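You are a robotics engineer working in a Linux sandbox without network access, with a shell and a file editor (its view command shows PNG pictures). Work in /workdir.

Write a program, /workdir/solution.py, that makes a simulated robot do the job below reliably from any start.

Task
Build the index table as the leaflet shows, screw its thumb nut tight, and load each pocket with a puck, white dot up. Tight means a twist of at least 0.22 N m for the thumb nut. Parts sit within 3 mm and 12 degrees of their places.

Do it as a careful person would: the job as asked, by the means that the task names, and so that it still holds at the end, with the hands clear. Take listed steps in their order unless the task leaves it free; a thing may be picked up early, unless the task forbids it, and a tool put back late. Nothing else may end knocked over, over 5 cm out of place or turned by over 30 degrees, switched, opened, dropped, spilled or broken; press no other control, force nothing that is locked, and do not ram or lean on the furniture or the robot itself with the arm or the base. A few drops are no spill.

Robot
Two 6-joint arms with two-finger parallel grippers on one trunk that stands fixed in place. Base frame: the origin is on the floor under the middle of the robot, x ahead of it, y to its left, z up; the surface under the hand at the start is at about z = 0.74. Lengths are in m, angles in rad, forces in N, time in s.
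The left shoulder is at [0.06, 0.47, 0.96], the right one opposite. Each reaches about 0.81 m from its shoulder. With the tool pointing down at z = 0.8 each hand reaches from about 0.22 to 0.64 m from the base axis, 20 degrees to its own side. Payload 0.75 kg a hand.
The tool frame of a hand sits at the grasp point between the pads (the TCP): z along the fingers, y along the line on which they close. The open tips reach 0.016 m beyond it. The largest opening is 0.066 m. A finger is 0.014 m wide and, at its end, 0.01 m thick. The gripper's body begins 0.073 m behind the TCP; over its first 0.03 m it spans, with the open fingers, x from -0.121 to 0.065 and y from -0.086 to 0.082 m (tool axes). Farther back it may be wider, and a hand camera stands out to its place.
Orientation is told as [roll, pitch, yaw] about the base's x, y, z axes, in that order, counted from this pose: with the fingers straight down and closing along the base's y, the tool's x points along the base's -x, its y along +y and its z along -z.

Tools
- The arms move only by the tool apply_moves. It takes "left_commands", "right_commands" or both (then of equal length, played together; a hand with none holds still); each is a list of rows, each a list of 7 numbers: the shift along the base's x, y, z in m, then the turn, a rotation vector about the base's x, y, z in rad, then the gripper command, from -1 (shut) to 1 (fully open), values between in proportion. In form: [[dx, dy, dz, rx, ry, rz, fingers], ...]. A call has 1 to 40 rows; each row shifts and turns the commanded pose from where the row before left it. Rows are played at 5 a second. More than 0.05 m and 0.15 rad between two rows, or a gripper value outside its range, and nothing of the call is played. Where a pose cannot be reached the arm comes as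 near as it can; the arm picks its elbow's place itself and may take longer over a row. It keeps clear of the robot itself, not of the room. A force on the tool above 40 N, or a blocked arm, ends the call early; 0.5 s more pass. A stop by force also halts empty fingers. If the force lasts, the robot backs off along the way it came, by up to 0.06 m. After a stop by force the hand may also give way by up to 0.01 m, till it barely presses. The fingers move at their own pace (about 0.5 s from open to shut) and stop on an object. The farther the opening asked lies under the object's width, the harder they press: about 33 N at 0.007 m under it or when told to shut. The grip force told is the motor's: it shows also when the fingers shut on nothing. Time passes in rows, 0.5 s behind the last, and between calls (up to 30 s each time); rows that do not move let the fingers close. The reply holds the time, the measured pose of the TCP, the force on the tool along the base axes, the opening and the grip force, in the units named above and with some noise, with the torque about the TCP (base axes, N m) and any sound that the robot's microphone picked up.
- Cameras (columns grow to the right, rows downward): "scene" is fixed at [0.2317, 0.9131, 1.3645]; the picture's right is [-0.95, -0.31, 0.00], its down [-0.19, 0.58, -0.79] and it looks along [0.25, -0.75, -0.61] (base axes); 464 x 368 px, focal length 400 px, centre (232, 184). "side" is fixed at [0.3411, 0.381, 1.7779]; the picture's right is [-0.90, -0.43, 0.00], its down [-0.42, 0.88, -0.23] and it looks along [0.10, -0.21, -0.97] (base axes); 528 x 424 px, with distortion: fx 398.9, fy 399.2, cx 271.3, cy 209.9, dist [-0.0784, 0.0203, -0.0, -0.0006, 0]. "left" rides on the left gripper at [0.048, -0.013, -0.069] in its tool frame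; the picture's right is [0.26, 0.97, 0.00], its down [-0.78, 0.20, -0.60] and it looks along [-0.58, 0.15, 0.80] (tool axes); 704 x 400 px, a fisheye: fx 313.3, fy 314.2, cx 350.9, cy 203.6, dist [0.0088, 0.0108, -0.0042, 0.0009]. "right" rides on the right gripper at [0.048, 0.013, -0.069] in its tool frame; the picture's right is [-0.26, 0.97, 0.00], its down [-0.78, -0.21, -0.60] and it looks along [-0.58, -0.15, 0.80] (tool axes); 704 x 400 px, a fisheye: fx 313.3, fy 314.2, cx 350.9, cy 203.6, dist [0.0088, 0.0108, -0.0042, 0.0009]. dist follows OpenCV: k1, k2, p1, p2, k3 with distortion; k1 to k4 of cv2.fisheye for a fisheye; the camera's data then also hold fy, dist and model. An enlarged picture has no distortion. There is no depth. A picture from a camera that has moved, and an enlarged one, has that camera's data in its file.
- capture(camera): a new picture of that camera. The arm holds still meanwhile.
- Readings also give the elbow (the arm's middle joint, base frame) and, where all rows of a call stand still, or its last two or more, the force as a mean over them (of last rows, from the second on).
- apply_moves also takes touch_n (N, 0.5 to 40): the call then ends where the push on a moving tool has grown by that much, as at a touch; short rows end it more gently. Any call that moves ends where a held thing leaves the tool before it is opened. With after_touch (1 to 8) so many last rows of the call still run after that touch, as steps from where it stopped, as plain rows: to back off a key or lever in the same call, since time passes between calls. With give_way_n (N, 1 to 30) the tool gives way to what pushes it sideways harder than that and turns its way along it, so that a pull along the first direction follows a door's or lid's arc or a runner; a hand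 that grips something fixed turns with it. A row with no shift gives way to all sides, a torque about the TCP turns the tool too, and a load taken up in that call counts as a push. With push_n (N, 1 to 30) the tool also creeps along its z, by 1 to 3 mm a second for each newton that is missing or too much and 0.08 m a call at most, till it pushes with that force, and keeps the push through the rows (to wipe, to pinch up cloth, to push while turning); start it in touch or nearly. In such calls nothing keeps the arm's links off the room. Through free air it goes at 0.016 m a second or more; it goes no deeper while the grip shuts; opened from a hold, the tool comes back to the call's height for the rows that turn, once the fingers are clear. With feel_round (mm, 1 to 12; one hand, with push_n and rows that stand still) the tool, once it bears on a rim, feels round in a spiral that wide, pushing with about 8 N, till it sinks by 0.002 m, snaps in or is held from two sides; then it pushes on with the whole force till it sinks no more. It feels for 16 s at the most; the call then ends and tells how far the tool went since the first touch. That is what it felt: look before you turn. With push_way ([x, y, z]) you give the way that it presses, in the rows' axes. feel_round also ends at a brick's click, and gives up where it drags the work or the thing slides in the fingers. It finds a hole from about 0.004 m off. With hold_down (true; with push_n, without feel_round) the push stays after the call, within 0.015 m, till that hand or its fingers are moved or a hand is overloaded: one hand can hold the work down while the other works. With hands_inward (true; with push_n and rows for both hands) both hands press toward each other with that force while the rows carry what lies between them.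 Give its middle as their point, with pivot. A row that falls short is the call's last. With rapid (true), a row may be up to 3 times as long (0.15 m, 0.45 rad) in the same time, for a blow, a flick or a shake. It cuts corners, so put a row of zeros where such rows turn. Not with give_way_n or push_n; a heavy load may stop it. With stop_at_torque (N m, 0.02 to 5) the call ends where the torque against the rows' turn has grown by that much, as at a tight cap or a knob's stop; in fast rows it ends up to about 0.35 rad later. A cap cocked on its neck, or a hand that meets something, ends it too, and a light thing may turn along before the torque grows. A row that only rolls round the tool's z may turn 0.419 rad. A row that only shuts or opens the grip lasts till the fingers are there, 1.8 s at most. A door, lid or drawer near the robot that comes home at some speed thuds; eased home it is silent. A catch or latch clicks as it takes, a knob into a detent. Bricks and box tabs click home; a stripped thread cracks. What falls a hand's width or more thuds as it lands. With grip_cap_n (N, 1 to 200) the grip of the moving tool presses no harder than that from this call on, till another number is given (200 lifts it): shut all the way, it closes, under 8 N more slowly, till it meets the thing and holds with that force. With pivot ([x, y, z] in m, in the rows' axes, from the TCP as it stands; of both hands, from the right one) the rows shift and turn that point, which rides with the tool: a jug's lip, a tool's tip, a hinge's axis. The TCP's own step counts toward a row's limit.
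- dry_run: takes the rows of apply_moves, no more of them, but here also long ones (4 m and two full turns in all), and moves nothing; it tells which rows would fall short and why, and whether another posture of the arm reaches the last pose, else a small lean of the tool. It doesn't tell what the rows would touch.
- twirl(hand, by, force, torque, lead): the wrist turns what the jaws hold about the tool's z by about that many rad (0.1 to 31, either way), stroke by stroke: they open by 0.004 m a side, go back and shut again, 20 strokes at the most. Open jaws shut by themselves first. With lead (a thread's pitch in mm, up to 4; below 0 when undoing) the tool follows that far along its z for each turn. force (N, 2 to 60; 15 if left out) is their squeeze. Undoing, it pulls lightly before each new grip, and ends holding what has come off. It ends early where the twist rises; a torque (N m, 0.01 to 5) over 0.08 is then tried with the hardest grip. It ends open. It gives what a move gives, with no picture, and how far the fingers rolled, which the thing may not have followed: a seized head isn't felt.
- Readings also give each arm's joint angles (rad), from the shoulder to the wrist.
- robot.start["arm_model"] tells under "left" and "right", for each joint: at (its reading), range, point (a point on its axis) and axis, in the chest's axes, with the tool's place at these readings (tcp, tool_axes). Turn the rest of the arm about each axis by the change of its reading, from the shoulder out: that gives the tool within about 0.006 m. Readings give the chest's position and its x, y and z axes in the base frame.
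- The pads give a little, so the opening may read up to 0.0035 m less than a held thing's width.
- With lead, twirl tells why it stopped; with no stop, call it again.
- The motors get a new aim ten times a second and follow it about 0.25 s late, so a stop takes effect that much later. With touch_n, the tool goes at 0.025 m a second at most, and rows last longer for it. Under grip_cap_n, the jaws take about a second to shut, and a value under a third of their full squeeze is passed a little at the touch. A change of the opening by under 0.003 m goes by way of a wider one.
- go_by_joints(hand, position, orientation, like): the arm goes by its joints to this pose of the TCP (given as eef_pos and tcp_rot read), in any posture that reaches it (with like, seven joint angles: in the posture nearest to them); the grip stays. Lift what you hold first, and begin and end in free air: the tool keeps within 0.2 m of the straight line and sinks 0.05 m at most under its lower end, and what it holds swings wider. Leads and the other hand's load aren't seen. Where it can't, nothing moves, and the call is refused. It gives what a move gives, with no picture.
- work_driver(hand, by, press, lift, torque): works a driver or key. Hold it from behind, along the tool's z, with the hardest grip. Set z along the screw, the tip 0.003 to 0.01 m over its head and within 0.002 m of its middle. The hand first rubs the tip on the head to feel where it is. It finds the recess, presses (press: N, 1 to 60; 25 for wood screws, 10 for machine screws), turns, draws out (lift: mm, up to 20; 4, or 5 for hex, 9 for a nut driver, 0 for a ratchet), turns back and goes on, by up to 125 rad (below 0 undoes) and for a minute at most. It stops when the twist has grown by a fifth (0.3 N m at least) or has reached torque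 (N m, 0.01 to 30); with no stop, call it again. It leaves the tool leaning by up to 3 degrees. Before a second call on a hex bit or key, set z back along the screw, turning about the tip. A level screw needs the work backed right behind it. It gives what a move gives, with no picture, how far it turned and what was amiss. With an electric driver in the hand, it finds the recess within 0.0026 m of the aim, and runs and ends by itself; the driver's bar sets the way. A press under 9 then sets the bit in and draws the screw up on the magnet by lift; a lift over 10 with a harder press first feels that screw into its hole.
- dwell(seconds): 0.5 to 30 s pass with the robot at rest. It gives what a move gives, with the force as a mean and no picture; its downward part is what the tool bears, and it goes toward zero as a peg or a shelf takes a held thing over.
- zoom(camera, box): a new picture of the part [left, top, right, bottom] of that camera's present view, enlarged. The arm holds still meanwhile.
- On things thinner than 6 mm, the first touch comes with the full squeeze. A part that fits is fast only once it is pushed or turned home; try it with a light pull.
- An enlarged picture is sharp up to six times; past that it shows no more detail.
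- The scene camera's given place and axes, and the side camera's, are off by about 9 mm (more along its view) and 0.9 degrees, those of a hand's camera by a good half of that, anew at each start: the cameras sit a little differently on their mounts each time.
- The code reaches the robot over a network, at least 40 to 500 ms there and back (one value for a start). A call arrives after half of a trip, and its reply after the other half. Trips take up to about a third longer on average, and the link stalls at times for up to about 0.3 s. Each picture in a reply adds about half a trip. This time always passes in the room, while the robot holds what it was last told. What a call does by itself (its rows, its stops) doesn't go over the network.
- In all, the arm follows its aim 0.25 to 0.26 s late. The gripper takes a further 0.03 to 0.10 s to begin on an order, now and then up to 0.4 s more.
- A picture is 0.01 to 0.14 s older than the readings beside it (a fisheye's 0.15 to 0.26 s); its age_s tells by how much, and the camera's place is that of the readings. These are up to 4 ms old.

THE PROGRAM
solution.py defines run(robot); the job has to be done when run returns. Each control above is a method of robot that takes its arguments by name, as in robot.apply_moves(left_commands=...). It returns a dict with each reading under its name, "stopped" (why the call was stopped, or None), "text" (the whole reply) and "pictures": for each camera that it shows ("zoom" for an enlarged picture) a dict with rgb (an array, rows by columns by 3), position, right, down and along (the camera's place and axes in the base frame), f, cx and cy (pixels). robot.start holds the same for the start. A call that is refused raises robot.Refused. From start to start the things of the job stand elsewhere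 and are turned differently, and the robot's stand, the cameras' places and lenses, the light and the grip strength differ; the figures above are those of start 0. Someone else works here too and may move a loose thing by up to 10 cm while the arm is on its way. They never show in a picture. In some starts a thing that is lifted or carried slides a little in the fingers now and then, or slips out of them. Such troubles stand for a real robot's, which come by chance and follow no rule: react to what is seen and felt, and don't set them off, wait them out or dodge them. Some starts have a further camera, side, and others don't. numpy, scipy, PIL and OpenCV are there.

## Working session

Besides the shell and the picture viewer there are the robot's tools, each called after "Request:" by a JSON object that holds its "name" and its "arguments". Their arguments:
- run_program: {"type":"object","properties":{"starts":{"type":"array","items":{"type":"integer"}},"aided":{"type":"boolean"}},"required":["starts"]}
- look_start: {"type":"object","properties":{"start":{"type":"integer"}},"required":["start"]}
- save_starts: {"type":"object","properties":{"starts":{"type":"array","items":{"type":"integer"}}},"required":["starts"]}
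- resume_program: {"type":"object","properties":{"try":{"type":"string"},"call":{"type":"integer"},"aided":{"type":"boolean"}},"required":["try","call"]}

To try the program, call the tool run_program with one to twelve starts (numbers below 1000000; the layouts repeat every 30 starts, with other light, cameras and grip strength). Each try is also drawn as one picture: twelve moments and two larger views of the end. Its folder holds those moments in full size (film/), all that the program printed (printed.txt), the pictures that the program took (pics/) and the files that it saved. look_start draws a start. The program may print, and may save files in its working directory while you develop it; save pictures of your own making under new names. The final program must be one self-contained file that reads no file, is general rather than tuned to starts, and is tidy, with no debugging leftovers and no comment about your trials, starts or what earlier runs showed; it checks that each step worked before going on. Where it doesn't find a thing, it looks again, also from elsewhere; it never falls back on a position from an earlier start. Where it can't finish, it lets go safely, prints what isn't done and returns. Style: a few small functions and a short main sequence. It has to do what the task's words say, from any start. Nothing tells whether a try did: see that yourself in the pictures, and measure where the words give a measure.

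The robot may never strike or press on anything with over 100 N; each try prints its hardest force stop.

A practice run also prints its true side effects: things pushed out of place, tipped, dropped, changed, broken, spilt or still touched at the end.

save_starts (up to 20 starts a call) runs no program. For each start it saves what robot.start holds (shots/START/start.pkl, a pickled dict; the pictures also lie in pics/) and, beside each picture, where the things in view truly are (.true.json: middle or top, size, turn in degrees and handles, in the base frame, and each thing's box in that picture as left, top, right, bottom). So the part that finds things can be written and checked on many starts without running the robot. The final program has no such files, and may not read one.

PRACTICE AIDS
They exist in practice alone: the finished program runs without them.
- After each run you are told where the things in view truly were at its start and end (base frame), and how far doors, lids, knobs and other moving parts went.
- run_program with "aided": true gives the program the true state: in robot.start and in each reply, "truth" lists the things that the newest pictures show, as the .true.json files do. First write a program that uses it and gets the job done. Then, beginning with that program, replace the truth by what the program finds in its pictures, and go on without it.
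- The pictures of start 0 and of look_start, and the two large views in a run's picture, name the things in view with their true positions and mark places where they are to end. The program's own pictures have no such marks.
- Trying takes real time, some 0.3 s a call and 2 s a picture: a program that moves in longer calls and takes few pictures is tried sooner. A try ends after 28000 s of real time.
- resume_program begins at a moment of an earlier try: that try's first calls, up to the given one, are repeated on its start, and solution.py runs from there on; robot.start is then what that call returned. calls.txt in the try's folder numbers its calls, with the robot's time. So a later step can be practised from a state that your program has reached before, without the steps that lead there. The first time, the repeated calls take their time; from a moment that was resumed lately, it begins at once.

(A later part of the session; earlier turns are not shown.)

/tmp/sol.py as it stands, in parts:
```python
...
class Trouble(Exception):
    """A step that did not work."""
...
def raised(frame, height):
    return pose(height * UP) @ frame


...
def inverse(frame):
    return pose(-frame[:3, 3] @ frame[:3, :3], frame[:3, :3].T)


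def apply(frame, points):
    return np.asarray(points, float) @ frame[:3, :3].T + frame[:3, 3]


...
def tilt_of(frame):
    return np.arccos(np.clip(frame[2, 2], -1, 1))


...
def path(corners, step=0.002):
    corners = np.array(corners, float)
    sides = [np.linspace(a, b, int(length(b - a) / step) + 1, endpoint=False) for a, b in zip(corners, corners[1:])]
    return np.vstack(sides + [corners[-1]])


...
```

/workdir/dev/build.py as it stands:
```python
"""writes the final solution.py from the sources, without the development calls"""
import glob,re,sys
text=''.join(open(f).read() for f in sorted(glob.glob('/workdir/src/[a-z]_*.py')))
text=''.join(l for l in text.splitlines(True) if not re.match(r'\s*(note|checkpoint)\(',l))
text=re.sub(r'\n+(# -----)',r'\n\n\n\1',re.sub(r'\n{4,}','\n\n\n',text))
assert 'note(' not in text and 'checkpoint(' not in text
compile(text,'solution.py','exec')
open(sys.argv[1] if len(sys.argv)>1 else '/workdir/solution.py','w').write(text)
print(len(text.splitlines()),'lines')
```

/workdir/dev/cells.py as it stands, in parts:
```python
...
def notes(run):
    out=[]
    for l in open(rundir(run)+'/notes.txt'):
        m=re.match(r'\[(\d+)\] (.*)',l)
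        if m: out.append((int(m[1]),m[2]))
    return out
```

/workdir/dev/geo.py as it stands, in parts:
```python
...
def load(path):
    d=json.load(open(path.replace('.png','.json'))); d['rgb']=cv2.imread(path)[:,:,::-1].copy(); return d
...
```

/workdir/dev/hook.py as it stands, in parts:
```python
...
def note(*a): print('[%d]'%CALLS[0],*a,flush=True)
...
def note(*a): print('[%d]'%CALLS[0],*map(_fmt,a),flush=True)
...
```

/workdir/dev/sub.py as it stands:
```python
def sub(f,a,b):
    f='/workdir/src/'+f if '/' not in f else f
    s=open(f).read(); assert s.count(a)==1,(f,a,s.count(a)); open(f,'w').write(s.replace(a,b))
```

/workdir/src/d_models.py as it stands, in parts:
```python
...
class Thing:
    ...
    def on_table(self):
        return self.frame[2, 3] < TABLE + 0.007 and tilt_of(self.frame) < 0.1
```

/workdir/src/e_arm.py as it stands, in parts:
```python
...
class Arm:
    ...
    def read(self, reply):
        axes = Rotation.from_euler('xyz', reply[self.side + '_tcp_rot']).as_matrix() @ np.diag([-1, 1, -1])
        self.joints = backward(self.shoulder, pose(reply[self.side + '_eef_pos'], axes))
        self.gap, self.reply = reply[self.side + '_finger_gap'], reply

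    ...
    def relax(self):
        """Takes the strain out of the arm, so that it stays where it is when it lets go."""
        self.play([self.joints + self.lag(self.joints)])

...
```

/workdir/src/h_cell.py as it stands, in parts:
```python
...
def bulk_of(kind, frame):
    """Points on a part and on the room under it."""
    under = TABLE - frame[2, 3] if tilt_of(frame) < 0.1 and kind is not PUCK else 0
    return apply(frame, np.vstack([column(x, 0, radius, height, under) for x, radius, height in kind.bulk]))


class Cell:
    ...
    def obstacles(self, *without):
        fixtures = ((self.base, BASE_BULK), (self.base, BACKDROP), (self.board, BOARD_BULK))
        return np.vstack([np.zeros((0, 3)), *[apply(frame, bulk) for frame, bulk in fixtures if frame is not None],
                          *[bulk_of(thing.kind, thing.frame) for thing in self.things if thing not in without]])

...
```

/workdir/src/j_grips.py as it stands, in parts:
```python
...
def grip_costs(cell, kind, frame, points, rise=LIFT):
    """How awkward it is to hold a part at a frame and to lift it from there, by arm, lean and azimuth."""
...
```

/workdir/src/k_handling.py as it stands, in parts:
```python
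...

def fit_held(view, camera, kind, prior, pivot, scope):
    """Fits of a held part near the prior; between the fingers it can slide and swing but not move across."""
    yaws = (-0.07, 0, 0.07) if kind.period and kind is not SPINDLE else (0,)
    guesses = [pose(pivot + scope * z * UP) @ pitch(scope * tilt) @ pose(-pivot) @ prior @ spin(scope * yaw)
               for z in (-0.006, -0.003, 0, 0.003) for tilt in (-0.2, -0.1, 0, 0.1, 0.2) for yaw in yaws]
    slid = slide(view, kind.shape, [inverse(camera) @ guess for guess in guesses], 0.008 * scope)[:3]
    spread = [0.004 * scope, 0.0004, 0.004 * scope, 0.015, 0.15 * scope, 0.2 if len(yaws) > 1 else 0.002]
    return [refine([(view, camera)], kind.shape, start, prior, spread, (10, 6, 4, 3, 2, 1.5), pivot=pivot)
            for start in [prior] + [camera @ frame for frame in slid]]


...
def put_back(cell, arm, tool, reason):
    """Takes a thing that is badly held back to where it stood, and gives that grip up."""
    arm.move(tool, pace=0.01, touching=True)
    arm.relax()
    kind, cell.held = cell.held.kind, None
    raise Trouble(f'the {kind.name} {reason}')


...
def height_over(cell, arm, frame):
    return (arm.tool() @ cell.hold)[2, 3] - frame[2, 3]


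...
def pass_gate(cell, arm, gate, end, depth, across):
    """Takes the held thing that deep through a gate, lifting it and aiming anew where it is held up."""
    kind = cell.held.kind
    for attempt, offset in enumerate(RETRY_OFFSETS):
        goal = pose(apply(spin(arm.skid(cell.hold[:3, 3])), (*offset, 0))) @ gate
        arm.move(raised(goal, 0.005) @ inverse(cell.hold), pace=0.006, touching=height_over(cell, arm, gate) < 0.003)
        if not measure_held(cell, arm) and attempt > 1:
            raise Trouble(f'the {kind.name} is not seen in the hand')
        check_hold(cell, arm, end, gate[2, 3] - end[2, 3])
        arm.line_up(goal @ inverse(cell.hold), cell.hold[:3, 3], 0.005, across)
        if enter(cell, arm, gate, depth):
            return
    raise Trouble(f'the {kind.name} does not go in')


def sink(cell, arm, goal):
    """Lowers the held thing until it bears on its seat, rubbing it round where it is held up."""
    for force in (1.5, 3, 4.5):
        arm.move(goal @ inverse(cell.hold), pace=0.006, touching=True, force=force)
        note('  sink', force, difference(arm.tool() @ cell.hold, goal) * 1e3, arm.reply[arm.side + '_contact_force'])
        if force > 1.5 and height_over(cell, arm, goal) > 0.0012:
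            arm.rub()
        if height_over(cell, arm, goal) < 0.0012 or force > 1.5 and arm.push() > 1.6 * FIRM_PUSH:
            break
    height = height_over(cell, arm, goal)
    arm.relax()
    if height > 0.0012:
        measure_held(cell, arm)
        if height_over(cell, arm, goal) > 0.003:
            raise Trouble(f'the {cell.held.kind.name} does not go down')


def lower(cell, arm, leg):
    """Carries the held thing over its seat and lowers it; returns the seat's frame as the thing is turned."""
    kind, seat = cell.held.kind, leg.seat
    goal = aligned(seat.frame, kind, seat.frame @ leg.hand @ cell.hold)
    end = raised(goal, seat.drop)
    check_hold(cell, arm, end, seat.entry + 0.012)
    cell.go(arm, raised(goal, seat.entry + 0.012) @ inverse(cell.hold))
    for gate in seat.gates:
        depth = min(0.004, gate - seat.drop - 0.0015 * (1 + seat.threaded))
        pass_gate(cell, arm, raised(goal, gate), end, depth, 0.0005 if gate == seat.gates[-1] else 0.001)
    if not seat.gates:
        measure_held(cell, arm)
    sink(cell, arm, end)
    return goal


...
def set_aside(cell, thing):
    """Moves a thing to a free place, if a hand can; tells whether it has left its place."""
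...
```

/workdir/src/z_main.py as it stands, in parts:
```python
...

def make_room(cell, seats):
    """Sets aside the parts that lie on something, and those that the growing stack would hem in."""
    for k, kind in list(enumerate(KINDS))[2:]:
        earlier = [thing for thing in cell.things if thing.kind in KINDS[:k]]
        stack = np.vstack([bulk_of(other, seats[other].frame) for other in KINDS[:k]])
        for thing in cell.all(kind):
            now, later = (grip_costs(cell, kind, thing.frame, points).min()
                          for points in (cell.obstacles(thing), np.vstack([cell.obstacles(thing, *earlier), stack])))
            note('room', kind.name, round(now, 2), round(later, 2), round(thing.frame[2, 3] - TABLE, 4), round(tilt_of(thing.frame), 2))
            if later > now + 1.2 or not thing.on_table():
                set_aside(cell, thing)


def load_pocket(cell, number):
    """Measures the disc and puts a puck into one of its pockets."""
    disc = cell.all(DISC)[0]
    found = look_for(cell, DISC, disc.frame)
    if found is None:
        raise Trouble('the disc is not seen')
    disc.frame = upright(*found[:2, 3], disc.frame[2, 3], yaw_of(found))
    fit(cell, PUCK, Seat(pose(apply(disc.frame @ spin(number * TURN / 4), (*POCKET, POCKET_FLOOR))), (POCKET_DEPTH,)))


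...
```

```bash
cd /workdir; cat src/i_survey.py src/f_finding.py
```

```text
# ---------------------------------------------------------------- surveying

# Colour, radius and least strength of the spots by which the kinds are found.
SPOTS = [('red', 0.08, 0.4, [DISC]), ('green', 0.026, 0.25, [CRANK]), ('yellow', 0.026, 0.15, [CROSS]),
         ('blue', 0.017, 0.15, [WASHER]), ('red', 0.015, 0.08, [BEARING]), ('black', 0.018, 0.2, [PUCK, NUT, SLEEVE])]
SURE_MATCH, FAIR_MATCH = 0.72, 0.55


def missing(cell):
    return [kind for kind in KINDS if len(cell.all(kind)) < kind.count]


def wanted(cell, kinds, point):
    """Whether a spot may be a missing thing, rather than the leaflet, the housing, a peg or a known thing like it."""
    x, y, _ = apply(inverse(cell.base), point)
    if abs(x) < 0.26 and y > 0.205 or WASHER in kinds and np.hypot(x, y) < 0.035 and point[2] < TABLE + 0.05:
        return False
    if BOARD in kinds or SPINDLE in kinds:
        return SPINDLE in missing(cell)
    if cell.board is not None and length((apply(cell.board, PEGS) - point)[:, :2]).min() < 0.018:
        return False
    known = any(thing.kind in kinds and length(thing.frame[:2, 3] - point[:2]) < thing.kind.radius + 0.008
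                for thing in cell.things)
    return not known and bool(set(kinds) & set(missing(cell)))


def inspect(cell, arm, kinds, point, least):
    """Enlarges a spot and adds the part that is there; returns how well it matches."""
    if BOARD in kinds:
        return inspect_board(cell, arm, point, least)
    if SPINDLE in kinds:
        return inspect_spindle(cell, arm, point, least)
    view = arm.zoom(point, max(kind.radius for kind in kinds) + 0.022)
    kind, frame, match = identify(view, kinds, point)
    if 0.2 < match < SURE_MATCH:
        tilted, tilted_match = fit_tilted(view, kind, frame)
        if tilted_match > match + 0.1:
            frame, match = tilted, tilted_match - 0.05
    note('inspect', kind.name, round(match, 2), frame[:3, 3], round(tilt_of(frame), 2))
    if match > least and wanted(cell, [kind], frame[:3, 3]):
        cell.things.append(Thing(kind, frame))
    return match


def inspect_board(cell, arm, point, least):
    """Measures the peg board whose middle is near a point, and adds the spindle in its socket."""
    view = arm.zoom(point + 0.02 * UP, 0.17)
    guesses = [upright(*point[:2], TABLE, yaw) @ pose((0.0675, 0, 0)) for yaw in np.arange(0, TURN, 0.06)]
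    frame, match = fit_part(view, BOARD, guesses, 0.025, [0.02, 0.02, 0.001, 0.003, 0.003, 0.1])
    note('board', round(match, 2), frame[:3, 3], yaw_of(frame))
    if match > (least - 0.1 if cell.board is None else 0.62):
        cell.board = upright(*frame[:2, 3], TABLE, yaw_of(frame))
        cell.things.append(Thing(SPINDLE, raised(cell.board, SOCKET_FLOOR)))
    return match


def inspect_spindle(cell, arm, point, least):
    """Adds the spindle if it lies or stands near a point."""
    frame, match = fit_spindle(arm.zoom(point, 0.085), point)
    note('spindle', round(match, 2), apply(frame, SPINDLE.height / 2 * UP), round(tilt_of(frame), 2))
    if match > min(least, 0.65):
        cell.things.append(Thing(SPINDLE, at_rest(frame)))
    return match


def spots_in(cell, view, bounds):
    """For the missing kinds, (kinds, spots) on the table and the fitted disc; spots behind things count less."""
    plans, points, eye = [Plan(view, bounds, SPOT_HEIGHT)], cell.obstacles(), view.camera()[:3, 3]
    for disc in cell.all(DISC, True):
        x, y, z = disc.frame[:3, 3]
        plans.append(Plan(view, (x - 0.12, x + 0.12, y - 0.12, y + 0.12), z - TABLE + 0.008 + SPOT_HEIGHT))

    def ranked(spots):
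        spots = [(strength * (1 if sight_clearance(eye, point, points) > 0.006 else 0.3), point)
                 for strength, point in spots]
        return sorted(spots, key=lambda spot: -spot[0])

    if SPINDLE in missing(cell) and cell.board is not None:
        yield [SPINDLE], ranked(plans[0].rods())
    if SPINDLE in missing(cell):
        yield [BOARD], plans[0].boards()[:2]
    for colour, radius, least, kinds in SPOTS:
        if set(kinds) & set(missing(cell)):
            yield kinds, ranked([spot for plan in plans for spot in plan.spots(colour, radius, least)])


def scan(cell, arm, bounds, doubts):
    """Takes a picture and inspects its spots; those that stay in doubt are listed as (match, kinds, point)."""
    for kinds, spots in spots_in(cell, arm.capture(), bounds):
        failures = 0
        for strength, point in spots:
            tried = sum(others == kinds and length(point - place) < 0.015 for _, others, place in doubts)
            if wanted(cell, kinds, point):
                fresh = tried < 2 and failures < (1 if BOARD in kinds else 3)
                match = inspect(cell, arm, kinds, point, SURE_MATCH) if fresh else 0.3 * strength
                failures += fresh and match < SURE_MATCH
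                doubts.append((match, kinds, point))


def lookouts(cell, area, turn):
    """A few (arm, tool pose) pairs from which the points of an area are seen."""
    options, unseen, points = [], np.ones(len(area), bool), cell.obstacles()
    for arm in cell.arms:
        view = View(arm, arm.lens)
        clear = cv2.erode(view.beside_fingers(OPEN), np.ones((45, 45)), borderValue=0)
        for reach, bearing, sway in itertools.product((0.3, 0.4, 0.5, 0.58), np.arange(-1.2, 0.9, 0.2), (-0.6, 0, 0.6)):
            point = np.r_[arm.shoulder[:2], TABLE] + apply(spin(bearing * arm.sign), (reach, 0, 0))
            tool = arm.view_pose(point, 0.27, turn=turn + sway) if point[0] > 0.25 else None
            if tool is not None and hand_clearance(tool, OPEN, points) > 0.02:
                camera = tool @ arm.mount
                seen = view.sample(clear, view.project(apply(inverse(camera), area))[None])[0] > 0
                options.append((arm, tool, seen & (unit(camera[:3, 3] - area)[:, 2] > 0.7)))
    chosen = []
    while True:
        arm, tool, seen = max(options, key=lambda option: (option[2] & unseen).sum())
        if (seen & unseen).sum() < 3:
            return sorted(chosen, key=lambda lookout: lookout[0] is not cell.working)
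        chosen.append((arm, tool))
        unseen &= ~seen


def table_points(cell, step):
    """Points on the part of the table where things stand."""
    return sheet((*(cell.base[:2, 3] - (0.23, 0.54)), TABLE), (0.46, 0, 0), (0, 1.0, 0), step)


def survey(cell, near=None, turn=0.0):
    """Looks for the missing parts, round a point or all over the table; then looks closely at doubtful spots."""
    area, doubts, visited = table_points(cell, 0.025), [], []
    bounds = (area[0, 0] - 0.1, area[-1, 0] + 0.05, area[0, 1] - 0.1, area[-1, 1] + 0.1)
    if near is not None:
        area = area[np.argsort(length(area[:, :2] - near[:2]))[:100]]
    for arm, tool in lookouts(cell, area, turn):
        if missing(cell) and cell.look_from(arm, tool):
            scan(cell, arm, bounds, doubts)
    for _, kinds, point in sorted(doubts, key=lambda doubt: -doubt[0]):
        if wanted(cell, kinds, point) and len(visited) < 8 and all(length(point - other) > 0.015 for other in visited):
            arm = cell.look_at(point, 0.2 if {BOARD, SPINDLE} & set(kinds) else 0.12, turn)
            if arm:
                visited.append(point)
                inspect(cell, arm, kinds, point, FAIR_MATCH)


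def search(cell):
    """Surveys the table, from other viewpoints each time, while something is missing."""
    for turn in (0, 0.3, -0.3):
        if missing(cell):
            survey(cell, turn=turn)

# ---------------------------------------------------------------- finding things

HUES = dict(red=(5, 22), yellow=(45, 18), green=(130, 40), blue=(205, 30))
CELL = 0.0015
SPOT_HEIGHT = 0.012


def balanced(view):
    """The picture in shares of the table's own colour, or of a grey as bright as most of the picture."""
    rgb = cv2.GaussianBlur(view.rgb.astype(np.float32), (0, 0), 0.7) + 1
    grey = rgb[(view.free > 0) & (np.ptp(rgb, axis=2) < 0.3 * rgb.max(2)) & (rgb.max(2) > 85)]
    table = np.median(grey, 0) if len(grey) > 500 else np.full(3, 170, np.float32)
    return rgb / table / max(1, 0.85 * float(np.percentile(rgb.max(2)[view.free > 0], 60) / table.max()))


def shows(colours, name):
    """How clearly balanced colours are the named one, from 0 to 1."""
    hue, saturation, value = np.moveaxis(cv2.cvtColor(colours.astype(np.float32), cv2.COLOR_RGB2HSV), -1, 0)
    if name == 'black':
        return np.clip((0.72 - value) / 0.2, 0, 1) * np.clip((0.55 - saturation) / 0.15, 0, 1)
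    if name == 'grey':
        return np.clip((0.93 - value) / 0.15, 0, 1) * (value > 0.4) * (saturation < 0.2)
    middle, width = HUES[name]
    return (abs(wrap(hue - middle, 360)) < width) * np.clip((saturation - 0.1) / 0.2, 0, 1) * (value > 0.25)


def turned_grid(yaw, reach):
    """For the cells of a plan within reach of its middle: how far they lie along and across a heading."""
    steps = np.arange(-int(reach / CELL), int(reach / CELL) + 1) * CELL
    x, y = np.meshgrid(steps, steps, indexing='ij')
    return x * np.cos(yaw) + y * np.sin(yaw), y * np.cos(yaw) - x * np.sin(yaw)


def mean_over(image, mask):
    kernel = (mask / mask.sum()).astype(np.float32)
    return cv2.filter2D(image.astype(np.float32), -1, kernel, borderType=cv2.BORDER_CONSTANT)


class Plan:
    """A view laid flat on a level plane over the table, within bounds (x0, x1, y0, y1)."""

    def __init__(self, view, bounds, height):
        grid = np.meshgrid(np.arange(*bounds[:2], CELL), np.arange(*bounds[2:], CELL), [TABLE + height], indexing='ij')
        self.points, camera = np.concatenate(grid, 2), view.camera()
        pixels = view.project(apply(inverse(camera), self.points))
        self.colours = view.sample(balanced(view), pixels)
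        steep = unit(camera[:3, 3] - self.points)[..., 2] > 0.55
        self.known = (view.sample(cv2.erode(view.free, np.ones((5, 5))), pixels) * steep).astype(np.float32)

    def blobs(self, colour, inside, around):
        """How much more the colour shows within one mask than within another, at every point."""
        strength = shows(self.colours, colour) * self.known
        sums = [[mean_over(image, mask) for image in (strength, self.known)] for mask in (inside, around)]
        (within, known), (beside, known_beside) = sums
        contrast = within / (known + 0.01) - 1.7 * beside / (known_beside + 0.01)
        return contrast * (known > 0.65) * (known_beside > 0.45)

    def peaks(self, score, least, spacing=0.03):
        tops = (score == cv2.dilate(score, np.ones((int(spacing / CELL) | 1,) * 2))) & (score > least)
        peaks = []
        for strength, point in sorted(zip(score[tops], self.points[tops]), key=lambda peak: -peak[0]):
            if all(length(point - other) > spacing / 2 for _, other in peaks):
                peaks.append((strength, point))
        return peaks

    def spots(self, colour, radius, least):
        distance = np.hypot(*turned_grid(0, radius + 0.014))
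        score = self.blobs(colour, distance < radius, abs(distance - radius - 0.009) < 0.004)
        return self.peaks(score, least, 1.7 * radius)

    def boards(self):
        """Scores and likely middles of the peg board; the best first."""
        found = []
        for yaw in np.radians(np.arange(-180, 0, 7.5)):
            along, across = turned_grid(yaw, 0.12)
            beyond = np.maximum(abs(along) - 0.1, abs(across) - 0.035)
            found += self.peaks(self.blobs('grey', beyond < 0, abs(beyond - 0.01) < 0.006), 0.2, 0.1)[:1]
        return sorted(found, key=lambda board: -board[0])

    def rods(self):
        """Scores and likely middles of a loose spindle: two edges side by side that end where it does."""
        shade = np.log(self.colours.sum(2) + 0.1)
        field = (cv2.Sobel(shade, -1, 0, 1) + 1j * cv2.Sobel(shade, -1, 1, 0)) ** 2 / 64
        field *= cv2.erode(self.known, np.ones((3, 3))) / (abs(field) + 0.025 ** 2)
        scores = []
        for yaw in np.arange(0, np.pi, 0.07):
            (along, across), edges = turned_grid(yaw, 0.09), -(field * np.exp(-2j * yaw)).real
            sides = [mean_over(edges, (abs(along) < 0.045) & (abs(across - y) < 0.0025)) for y in (-0.0065, 0.0065)]
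            ends = [mean_over(edges, (abs(along - x) < 0.012) & (abs(across) < 0.009)) for x in (-0.075, 0.075)]
            scores.append(np.minimum(*sides) - 0.5 * sum(np.maximum(end, 0) for end in ends))
        return self.peaks(np.max(scores, 0), 0.2, 0.06)


def colour_match(view, kind, frame):
    """The share of the part's face that has the right colour; only a puck has a white middle."""
    if kind.colour is None:
        return 1.0
    inner, outer, z = kind.face
    colours, seen = balanced(view), inverse(view.camera()) @ frame
    face = view.project(apply(seen, np.vstack([ring(r, z)[:, :3] for r in np.linspace(inner, outer, 3)])))[None]
    free = view.sample(view.free, face) > 0
    share = shows(view.sample(colours, face), kind.colour)[free].mean() if free.any() else 0
    if kind.colour == 'black':
        dot = view.sample(colours, view.project(apply(seen, ring(0.007, z)[:, :3]))[None])
        share *= (np.mean(dot.mean(2) > 0.8) > 0.6) == (kind is PUCK)
    return share


def share_in_sight(view, kind, frame):
    """The share of the part's edges that neither the fingers nor the picture's border hide."""
    seen = inverse(view.camera()) @ frame
    return len(view.outline(kind.shape, seen)[0]) / max(len(kind.shape.seen_from(inverse(seen)[:3, 3])), 1)


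def fit_part(view, kind, guesses, reach, spread):
    """The best (frame, match) for a part near the guesses."""
    camera, fits = view.camera(), [(guesses[0], 0)]
    for frame in slide(view, kind.shape, [inverse(camera) @ guess for guess in guesses], reach)[:3]:
        frame = camera @ frame
        prior = min(guesses, key=lambda guess: length(difference(guess, frame)[2:] * [10, 1, 1, 1]))
        sight = frame[:3, 3] - camera[:3, 3]
        frame = pose(frame[:3, 3] + sight * (prior[2, 3] - frame[2, 3]) / min(sight[2], -0.02), prior)
        frame, match, _ = refine([(view, camera)], kind.shape, frame, frame, spread)
        doubt = min(1, colour_match(view, kind, frame) / 0.4) * min(1, share_in_sight(view, kind, frame) / 0.7)
        fits.append((frame, match * doubt))
    return max(fits, key=lambda fit: fit[1])


def identify(view, kinds, point):
    """Which of the kinds stands near the point, and how: (kind, frame, match)."""
    fits = []
    for kind in kinds:
        yaws = np.arange(0, kind.period or 0.1, 0.13)
        guesses = [upright(*(point + z * UP), yaw) for yaw in yaws for z in (-SPOT_HEIGHT, 0.002)]
        fits.append((kind, *fit_part(view, kind, guesses, 0.02, [0.01, 0.01, 0.006, 0.01, 0.01, 0.2])))
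    return max(fits, key=lambda fit: fit[2])


def fit_tilted(view, kind, frame):
    """The best (frame, match) for a part that may lean on something."""
    swings = [apply(spin(angle), [tilt, 0, 0]) for tilt in (0.2, 0.45) for angle in np.arange(8) * TURN / 8]
    level = upright(*frame[:2, 3], TABLE + 0.005 if frame[2, 3] < TABLE + 0.05 else frame[2, 3], yaw_of(frame))
    guesses = [nudged(level, np.r_[0, 0, 0, swing]) @ spin(yaw) for swing in [np.zeros(3), *swings]
               for yaw in ((-0.1, 0, 0.1) if kind.period else (0,))]
    return fit_part(view, kind, guesses, 0.012, [0.01, 0.01, 0.008, 0.15, 0.15, 0.2])


def fit_spindle(view, point):
    """The best (frame, match) for a spindle whose middle is seen near a point, lying or standing."""
    eye, spread = view.camera()[:3, 3], [0.01, 0.01, 0.004, 0.06, 0.06, 0.06]
    guesses = [lying(point, heading, 0.1, 0.011) for heading in np.arange(0, TURN, 0.08)]
    rough, _ = fit_part(view, SPINDLE, guesses, 0.03, spread)
    middle, heading = apply(rough, SPINDLE.height / 2 * UP), np.arctan2(rough[1, 2], rough[0, 2])
    fits = [fit_part(view, SPINDLE, [lying(middle, heading + flip, *rest) for rest in SPINDLE_RESTS], 0.025, spread)
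            for flip in (0, np.pi)]
    foot = point + (eye - point) * (TABLE + 0.06 - point[2]) / (eye[2] - point[2])
    guesses = [upright(*foot[:2], TABLE + z, yaw)
               for z in (0, SOCKET_FLOOR) for yaw in np.arange(0, SPINDLE.period, 0.13)]
    fits.append(fit_part(view, SPINDLE, guesses, 0.03, [0.01, 0.01, 0.004, 0.02, 0.02, 0.2]))
    note('spindle fits', [round(fit[1], 2) for fit in fits])
    return max(fits, key=lambda fit: fit[1])
```

```bash
cd /workdir; cp -r src dev/backup/src_035; cat dev/sub.py; python3 - <<'EOF'
import sys; sys.path.insert(0,'dev')
from sub import sub
s=open('src/z_main.py').read()
a=s.index('def make_room'); b=s.index('def load_pocket')
s=s[:a]+'''def in_the_way(cell, thing, seats):
    """Whether a part lies on something, or would be hemmed in by the stack that is built before its turn."""
    kinds = KINDS[:KINDS.index(thing.kind)]
    stack = [bulk_of(kind, seats[kind].frame) for kind in kinds]
    fitted = [other for other in cell.things if other.kind in kinds]
    now, later = (grip_costs(cell, thing.kind, thing.frame, points).min()
                  for points in (cell.obstacles(thing), np.vstack([cell.obstacles(thing, *fitted), *stack])))
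    note('room', thing.kind.name, round(now, 2), round(later, 2), round(thing.frame[2, 3] - TABLE, 4), round(tilt_of(thing.frame), 2))
    return later > now + 1.2 or not thing.on_table()


def make_room(cell, seats):
    """Sets aside the parts that are in the way; one that turns up elsewhere meanwhile is judged anew."""
    for kind in KINDS[2:]:
        judged = []
        while len(judged) < kind.count + 3 and (fresh := [thing for thing in cell.all(kind) if thing not in judged]):
            judged.append(fresh[0])
            if in_the_way(cell, fresh[0], seats):
                set_aside(cell, fresh[0])


'''+s[b:]
open('src/z_main.py','w').write(s)
EOF
grep -n "FINGER" src/*.py
```

```text
def sub(f,a,b):
    f='/workdir/src/'+f if '/' not in f else f
    s=open(f).read(); assert s.count(a)==1,(f,a,s.count(a)); open(f,'w').write(s.replace(a,b))
src/c_vision.py:4:FINGER = np.array([(-0.0018, 0, 0.0151), (0.008, 0, 0.0151), (-0.0018, 0.002, 0.0151), (0.008, 0.002, 0.0151),
src/c_vision.py:45:        corners = np.vstack([FINGER + margin * np.array(s) for s in itertools.product((-1, 1), repeat=3)])
src/j_grips.py:47:    return raised(tool, tips - apply(tool, FINGER[:2])[:, 2].min())
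```

```bash
cd /workdir; grep -n -B12 -A14 "does not go in" runs/035_start69/notes.txt | head -120; grep -n "does not go down" runs/03[345]*/notes.txt
```

```text
77-[169]   dip 0.0095 [-0.7 0.4 -2.3 4.9 8.4 -2.3] [-0.20 -1.10 2.50]
78-[170]   dip 0.0125 [-0.6 0.4 -2.3 6.0 11.1 -1.4] [-1.80 -0.10 7.20]
79-[171]   rub [-0.4 -0.1 -2.2 6.9 11.5 -0.4] [-5.60 1.90 4.70]
80-[172]   dip 0.0155 [-0.4 -0.1 -2.3 8.0 14.2 -0.5] [-5.40 1.00 7.80]
81-[173]   rub [-0.4 -0.1 -2.0 9.6 16.1 6.4] [-6.80 1.50 8.00]
82-[175] held ball bearing [0.76 0.76 0.76 0.75] [-0.0 0.3 0.0 -4.1 2.8 0.0] gap 0.0334
83-[179]   lined up [0.0 0.3 0.0 -1.9 -3.2 -1.8] 0.9
84-[180]   dip 0.0065 [-1.4 0.1 -2.2 3.9 5.7 2.0] [-2.60 0.70 -0.30]
85-[181]   dip 0.0095 [-0.5 -0.2 -2.4 4.4 7.0 1.9] [2.10 -0.50 6.10]
86-[182]   rub [-0.5 -0.1 -2.4 1.9 6.3 16.0] [2.20 -0.80 4.60]
87-[183]   dip 0.0125 [-0.4 -0.1 -2.4 3.0 8.9 15.8] [-4.40 1.40 9.10]
88-[184]   rub [-0.4 -0.1 -2.4 -0.3 12.1 25.8] [-2.40 0.00 9.10]
89:the ball bearing does not go in
90-[186] held ball bearing [0.72 0.72 0.72 0.72] [0.1 0.3 -0.1 -2.9 4.2 0.0] gap 0.0334
91-[187]   sink 1.5 [1.2 0.6 -0.7 7.5 4.9 -0.8] [-2.00 1.90 14.20]
92-[189] !! stopped in row 1 (left hand): the force on the tool passed its limit at 40 N (the readings are from after the stop); the commanded pose is now the measured one None []
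93-the left arm ended its move early: stopped in row 1 (left hand): the force on the tool passed its limit at 40 N (the readings are from after the stop); the commanded pose is now the measured one
94-[194] measure ball bearing 0.76 [2.3 -0.5 -1.7 -8.1 -15.0 0.8]
95-[194] plan ball bearing left cost 0.19 0.19 lean 0.0 [0.5037 0.3129 0.7700]
96-[197] measure ball bearing 0.7 [-0.5 0.0 1.1 -18.7 2.0 0.6]
97-[201] pick ball bearing [-0.2 0.8 0.7 4.0 0.8 -4.3]
98-[203] lifted 0.0326 -1.8
99-[204] held ball bearing [0.68 0.68 0.68 0.68] [-0.6 0.3 0.5 1.0 11.8 -0.0] gap 0.0336
100-[208] held ball bearing [0.73 0.73 0.73 0.73] [-0.2 0.2 0.3 -2.3 1.5 0.0] gap 0.0336
101-[216]   lined up [0.1 -0.5 0.0 -3.4 -6.6 -1.9] 2.4
102-[217]   dip 0.0065 [-1.3 0.2 -2.5 5.5 12.0 2.2] [-4.10 1.20 0.40]
103-[218]   sink 1.5 [-0.2 -0.1 1.0 0.3 3.5 0.5] [2.30 -2.60 5.90]
runs/034_start47/notes.txt:95:the geneva cross does not go down
runs/034_start95/notes.txt:169:the ball bearing does not go down
```

```bash
cd /workdir; python3 - <<'EOF'
import sys; sys.path.insert(0,'dev')
from sub import sub
sub('k_handling.py','''def fit_held(view''','''def tips_height(hold):
    """How far over the underside of a held part the fingertips end."""
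    return apply(inverse(hold), FINGER[:2])[:, 2].min()


def fit_held(view''')
sub('k_handling.py','''    end = raised(goal, seat.drop)
''','''    drop = seat.drop and seat.drop + np.clip(kind.tips - tips_height(cell.hold), 0, 0.0015)
    end = raised(goal, drop)
''')
sub('k_handling.py','gate - seat.drop - 0.0015','gate - drop - 0.0015')
sub('k_handling.py','''            return
    raise Trouble(f'the {kind.name} does not go in')''','''            return
    arm.relax()
    raise Trouble(f'the {kind.name} does not go in')''')
sub('k_handling.py','''def sink(cell, arm, goal):
    """Lowers the held thing until it bears on its seat, rubbing it round where it is held up."""''','''def sink(cell, arm, goal, slack):
    """Lowers the held thing until it bears on its seat, rubbing it round where it is held up."""''')
sub('k_handling.py','''        if height_over(cell, arm, goal) > 0.003:
            raise''','''        if height_over(cell, arm, goal) > slack:
            raise''')
sub('k_handling.py','    sink(cell, arm, end)\n','    sink(cell, arm, end, 0.003 if seat.gates else 0.005)\n')
EOF
cat > /tmp/tips.py <<'EOF'
import glob,pickle,sys,numpy as np
for f in sorted(glob.glob('/workdir/src/[a-z]_*.py')): exec(compile(open(f).read(),f,'exec'))
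for d in sorted(glob.glob('/workdir/runs/03[345]_start*')):
    LOG,_=pickle.load(open(d+'/log.pkl','rb'))
    t=[(l['call'],round(1e3*tips_height(l['hold']),1)) for l in LOG if l['held']=='ball bearing' and 'measure_held' in l['who']]
    lines=open(d+'/notes.txt').read().split('\n')
    a=[i for i,l in enumerate(lines) if 'held ball bearing' in l]
    s=[l.split('[')[2].split()[2] for l in lines[a[0]:a[-1]+12] if ' dip ' in l or ' sink ' in l][:8]
    print(d[-11:],t[:4],s)
EOF
python3 /tmp/tips.py
```

```text
033_start31 [(157, np.float64(3.3)), (159, np.float64(2.7)), (177, np.float64(5.6)), (181, np.float64(4.6))] ['1.1', '-3.3', '0.6']
033_start32 [(133, np.float64(6.0)), (137, np.float64(4.6))] ['-2.6', '-1.3']
033_start33 [(98, np.float64(5.5)), (100, np.float64(5.0)), (118, np.float64(5.2)), (122, np.float64(4.7))] ['1.1', '-0.3', '-1.3', '-4.4', '-0.2']
033_start34 [(133, np.float64(5.1)), (136, np.float64(4.6))] ['-2.6', '-0.4']
033_start36 [(189, np.float64(4.5)), (193, np.float64(3.2)), (209, np.float64(3.0))] ['-2.6', '1.3', '1.2', '1.3', '-5.6', '-0.5']
033_start37 [(102, np.float64(3.8)), (106, np.float64(3.5))] ['-4.2', '-0.3']
033_start38 [(102, np.float64(5.5)), (105, np.float64(3.4))] ['-3.3', '0.7']
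033_start39 [(110, np.float64(5.5)), (113, np.float64(5.7))] ['-2.9', '-0.5']
033_start41 [(116, np.float64(4.9)), (139, np.float64(4.7)), (142, np.float64(4.6))] ['-1.8', '-4.7', '-0.8']
033_start44 [(188, np.float64(3.6)), (192, np.float64(3.3))] ['-2.6', '1.1']
033_start49 [(100, np.float64(5.5)), (103, np.float64(5.3))] ['-0.5', '-2.3', '-6.0', '-2.1']
033_start65 [(333, np.float64(5.1)), (335, np.float64(4.5)), (342, np.float64(4.6)), (354, np.float64(3.8))] ['2.2', '2.1', '1.9', '-2.0', '-3.1', '0.8']
034_start40 [(110, np.float64(5.7)), (113, np.float64(5.0))] ['-3.4', '-1.1']
034_start42 [(124, np.float64(7.5)), (126, np.float64(7.6)), (153, np.float64(4.6)), (157, np.float64(3.7))] ['2.9', '0.3', '-2.4', '-4.4', '-0.3']
034_start43 [(156, np.float64(5.0)), (160, np.float64(4.4))] ['-3.5', '-0.6']
034_start45 [(103, np.float64(4.2)), (106, np.float64(3.2))] ['-2.7', '0.9']
034_start46 [(111, np.float64(5.7)), (115, np.float64(3.9))] ['3.1', '-0.4', '-1.2', '-4.3', '-0.6']
034_start47 [(98, np.float64(3.8)), (102, np.float64(3.0))] ['-2.2', '-3.3', '0.7']
034_start48 [(110, np.float64(3.9)), (112, np.float64(2.5)), (138, np.float64(5.0)), (142, np.float64(3.9))] ['0.4', '-3.6', '0.2']
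034_start60 [(104, np.float64(4.8)), (108, np.float64(4.9))] ['-3.4', '-1.4']
034_start71 [(126, np.float64(4.4)), (129, np.float64(4.0))] ['-3.9', '-0.2']
034_start74 [(169, np.float64(4.5)), (172, np.float64(3.7))] ['-2.8', '1.2']
034_start79 [(90, np.float64(5.1)), (94, np.float64(5.2))] ['-2.8', '-1.1']
034_start95 [(359, np.float64(5.2)), (361, np.float64(4.4)), (368, np.float64(4.5)), (370, np.float64(4.3))] ['2.2', '2.1', '1.9', '-0.1', '2.3', '2.1', '1.8', '2.5']
035_start45 [(137, np.float64(4.5)), (140, np.float64(3.6))] ['-2.4', '-3.7', '0.3']
035_start46 [(128, np.float64(5.0)), (131, np.float64(3.9)), (148, np.float64(4.7)), (152, np.float64(3.9))] ['0.2', '-3.4', '0.4']
035_start61 [(170, np.float64(6.4)), (173, np.float64(6.1)), (195, np.float64(3.8)), (199, np.float64(2.5))] ['1.3', '1.2', '-2.0', '-2.0', '-2.0', '-2.1', '-0.1', '-2.0']
035_start62 [(113, np.float64(4.9)), (117, np.float64(5.6))] ['-4.0', '-0.5']
035_start63 [(115, np.float64(3.9)), (117, np.float64(3.7)), (136, np.float64(4.5)), (140, np.float64(4.3))] ['0.7', '-3.8', '-0.2']
035_start64 [(94, np.float64(4.8)), (98, np.float64(4.6))] ['-3.8', '-0.3']
035_start66 [(104, np.float64(5.6)), (108, np.float64(4.2))] ['-1.3', '-4.1', '-0.0']
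035_start67 [(98, np.float64(5.7)), (102, np.float64(5.3))] ['-0.0', '-5.5', '-2.2']
035_start68 [(101, np.float64(3.9)), (105, np.float64(2.8))] ['-2.6', '1.4', '1.2']
035_start69 [(116, np.float64(3.4)), (120, np.float64(2.2)), (133, np.float64(2.1)), (145, np.float64(2.2))] ['-1.7', '-1.8', '-1.8', '-1.9', '-2.0', '-2.0', '-1.9', '-0.3']
035_start71 [(140, np.float64(5.3)), (144, np.float64(5.4))] ['-5.5', '-1.7']
035_start74 [(159, np.float64(3.9)), (162, np.float64(4.2))] ['-2.8', '-0.1']
```

```bash
cd /workdir; (python3 dev/drysim.py 5 > /tmp/d5.txt 2>&1 & python3 dev/drysim.py 14 > /tmp/d14.txt 2>&1; wait); tail -5 /tmp/d5.txt /tmp/d14.txt; python3 dev/build.py /tmp/sol.py; python3 dev/lint.py /tmp/sol.py; cat solution.py; nproc
```

```text
2046 lines
exec(open('/workdir/dev/hook.py').read())
def run(robot): whole(robot)
2tail: option used in invalid context -- 5
```

```bash
cd /workdir; for f in /tmp/d5.txt /tmp/d14.txt; do tail -n 5 $f; done; sed -n 1,60p dev/drysim.py
```

```text
5 aside:geneva cross aside:clamp washer bearing:r0.2(0.8) bearing:l0.1(0.6) spindle:r0.6(2.4) crank:r0.5(3.8) cross:r0.0(0.2) cross:l0.2(1.3) sleeve:r0.0(0.0) sleeve:l0.2(0.8) disc:l0.2(0.9) washer:r0.0(0.1) washer:l0.2(0.9) nut:l0.3(2.9) stroke:l0.3(2.4) puck:l0.4(4.8) puck:r0.4(2.0) puck:l0.0(0.1) puck:l0.0(0.2) strokes 20 78s
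14 aside:work puck bearing:l0.0(0.1) spindle:r0.9(3.7) spindle:l0.0(0.1) crank:r0.5(2.0) crank:l0.2(1.1) cross:l0.4(2.1) sleeve:l0.0(0.6) disc:l0.0(0.1) washer:r0.4(1.5) washer:l0.0(0.0) nut:l0.0(0.3) stroke:l0.0(0.3) puck:l0.0(0.1) puck:l0.0(0.0) puck:l0.0(0.1) puck:l0.0(0.1) strokes 7 64s
"""the whole sequence on true layouts with ideal arms: checks plans, ways and clearances"""
exec(open('/workdir/dev/off.py').read())
L=pickle.load(open('/workdir/dev/layouts.pkl','rb'))
class R: start=pickle.load(open('/workdir/shots/9/start.pkl','rb'))
KN={k.name:k for k in KINDS}; OUT=[]; C=[None]; WORST=[]; TGT=[None]; ROT=[0]
def note(*a):
    if a[0]=='plan': OUT.append('%s:%s%.1f(%.1f)'%(a[1].split()[-1],a[2][0],a[7],a[4]))
    if a[0]=='stroke plan': OUT.append('stroke:%s%.1f(%.1f)'%(a[1][0],a[3],a[2]))
    if a[0]=='stroke': ROT[0]+=1
checkpoint=lambda *a:None
def drive(s,goals,touching=False,force=0,rest=True,**o):
    c=C[0]; who=[sys._getframe(k).f_code.co_name for k in (1,2,3)]
    pts=c.obstacles(c.held,TGT[0])
    for q in goals:
        t=forward(s.shoulder,q); r=hand_clearance(t,s.gap,pts)+.004
        if c.held and 'go' in who: r=min(r,part_clearance(c.held.kind,raised(t@c.hold,.003),pts)+.003)
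        lim=(q<LOWEST-.03).any() or (q>HIGHEST+.03).any()
        if (r<0.001 and 'dip' not in who) or lim: WORST.append((round(float(r),4),lim and q.round(2).tolist(),who[1:],OUT[-1:] ))
    if 'orbit' in who and force==1.0: s.tw=getattr(s,'tw',0)+abs(yaw_of(forward(s.shoulder,goals[-1])@inverse(s.tool())))
    s.joints=goals[-1]
Arm.drive=drive; Arm.play=lambda *a,**k:None; Arm.push=lambda s:0; Arm.twist=lambda s:.1 if s.tw<38 else .6
def grip(s,o): s.opening=o; s.gap=o or TGT[0].kind.width
Arm.grip=grip
measure=lambda arm,kind,frame,heights=0:frame; measure_held=lambda *a:True
_ap=approach
def approach(cell,arm,thing,hand):
    TGT[0]=None; r=_ap(cell,arm,thing,hand); TGT[0]=thing; return r
_sa=set_aside
def set_aside(cell,thing): OUT.append('aside:'+thing.kind.name); return _sa(cell,thing)
calibrate=lambda c:None; search=lambda c:None
for n in map(int,sys.argv[1:]):
    l=L[n]; cell=C[0]=Cell(R); cell.base=upright(*l['base'],TABLE,-np.pi/2); t=time.time(); OUT.clear(); WORST.clear(); ROT[0]=0
    for th in l['things']:
        c=th['centre']; yaw=np.radians(th['yaw'])
        if th['name']=='peg board': cell.board=upright(c[0],c[1],TABLE,yaw)@pose((.0675,0,0))
        elif th['name'] in KN:
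            k=KN[th['name']]; f=upright(c[0],c[1],c[2]-k.height/2,yaw)
            if k is CRANK: f=f@pose((-.0085,0,0))
            cell.things.append(Thing(k,f))
    steps=[k for k in KINDS for _ in range(k.count)]
    try: build(cell,steps); TGT[0]=None; clear_hands(cell)
    except Trouble as e: OUT.append('FAIL '+str(e))
    print(n,' '.join(OUT),'strokes',ROT[0],'%ds'%(time.time()-t),flush=True)
    seen=set()
    for w in sorted(WORST,key=lambda w:w[0]):
        key=str(w[2:])
        if key not in seen: seen.add(key); print('    ',w)
```

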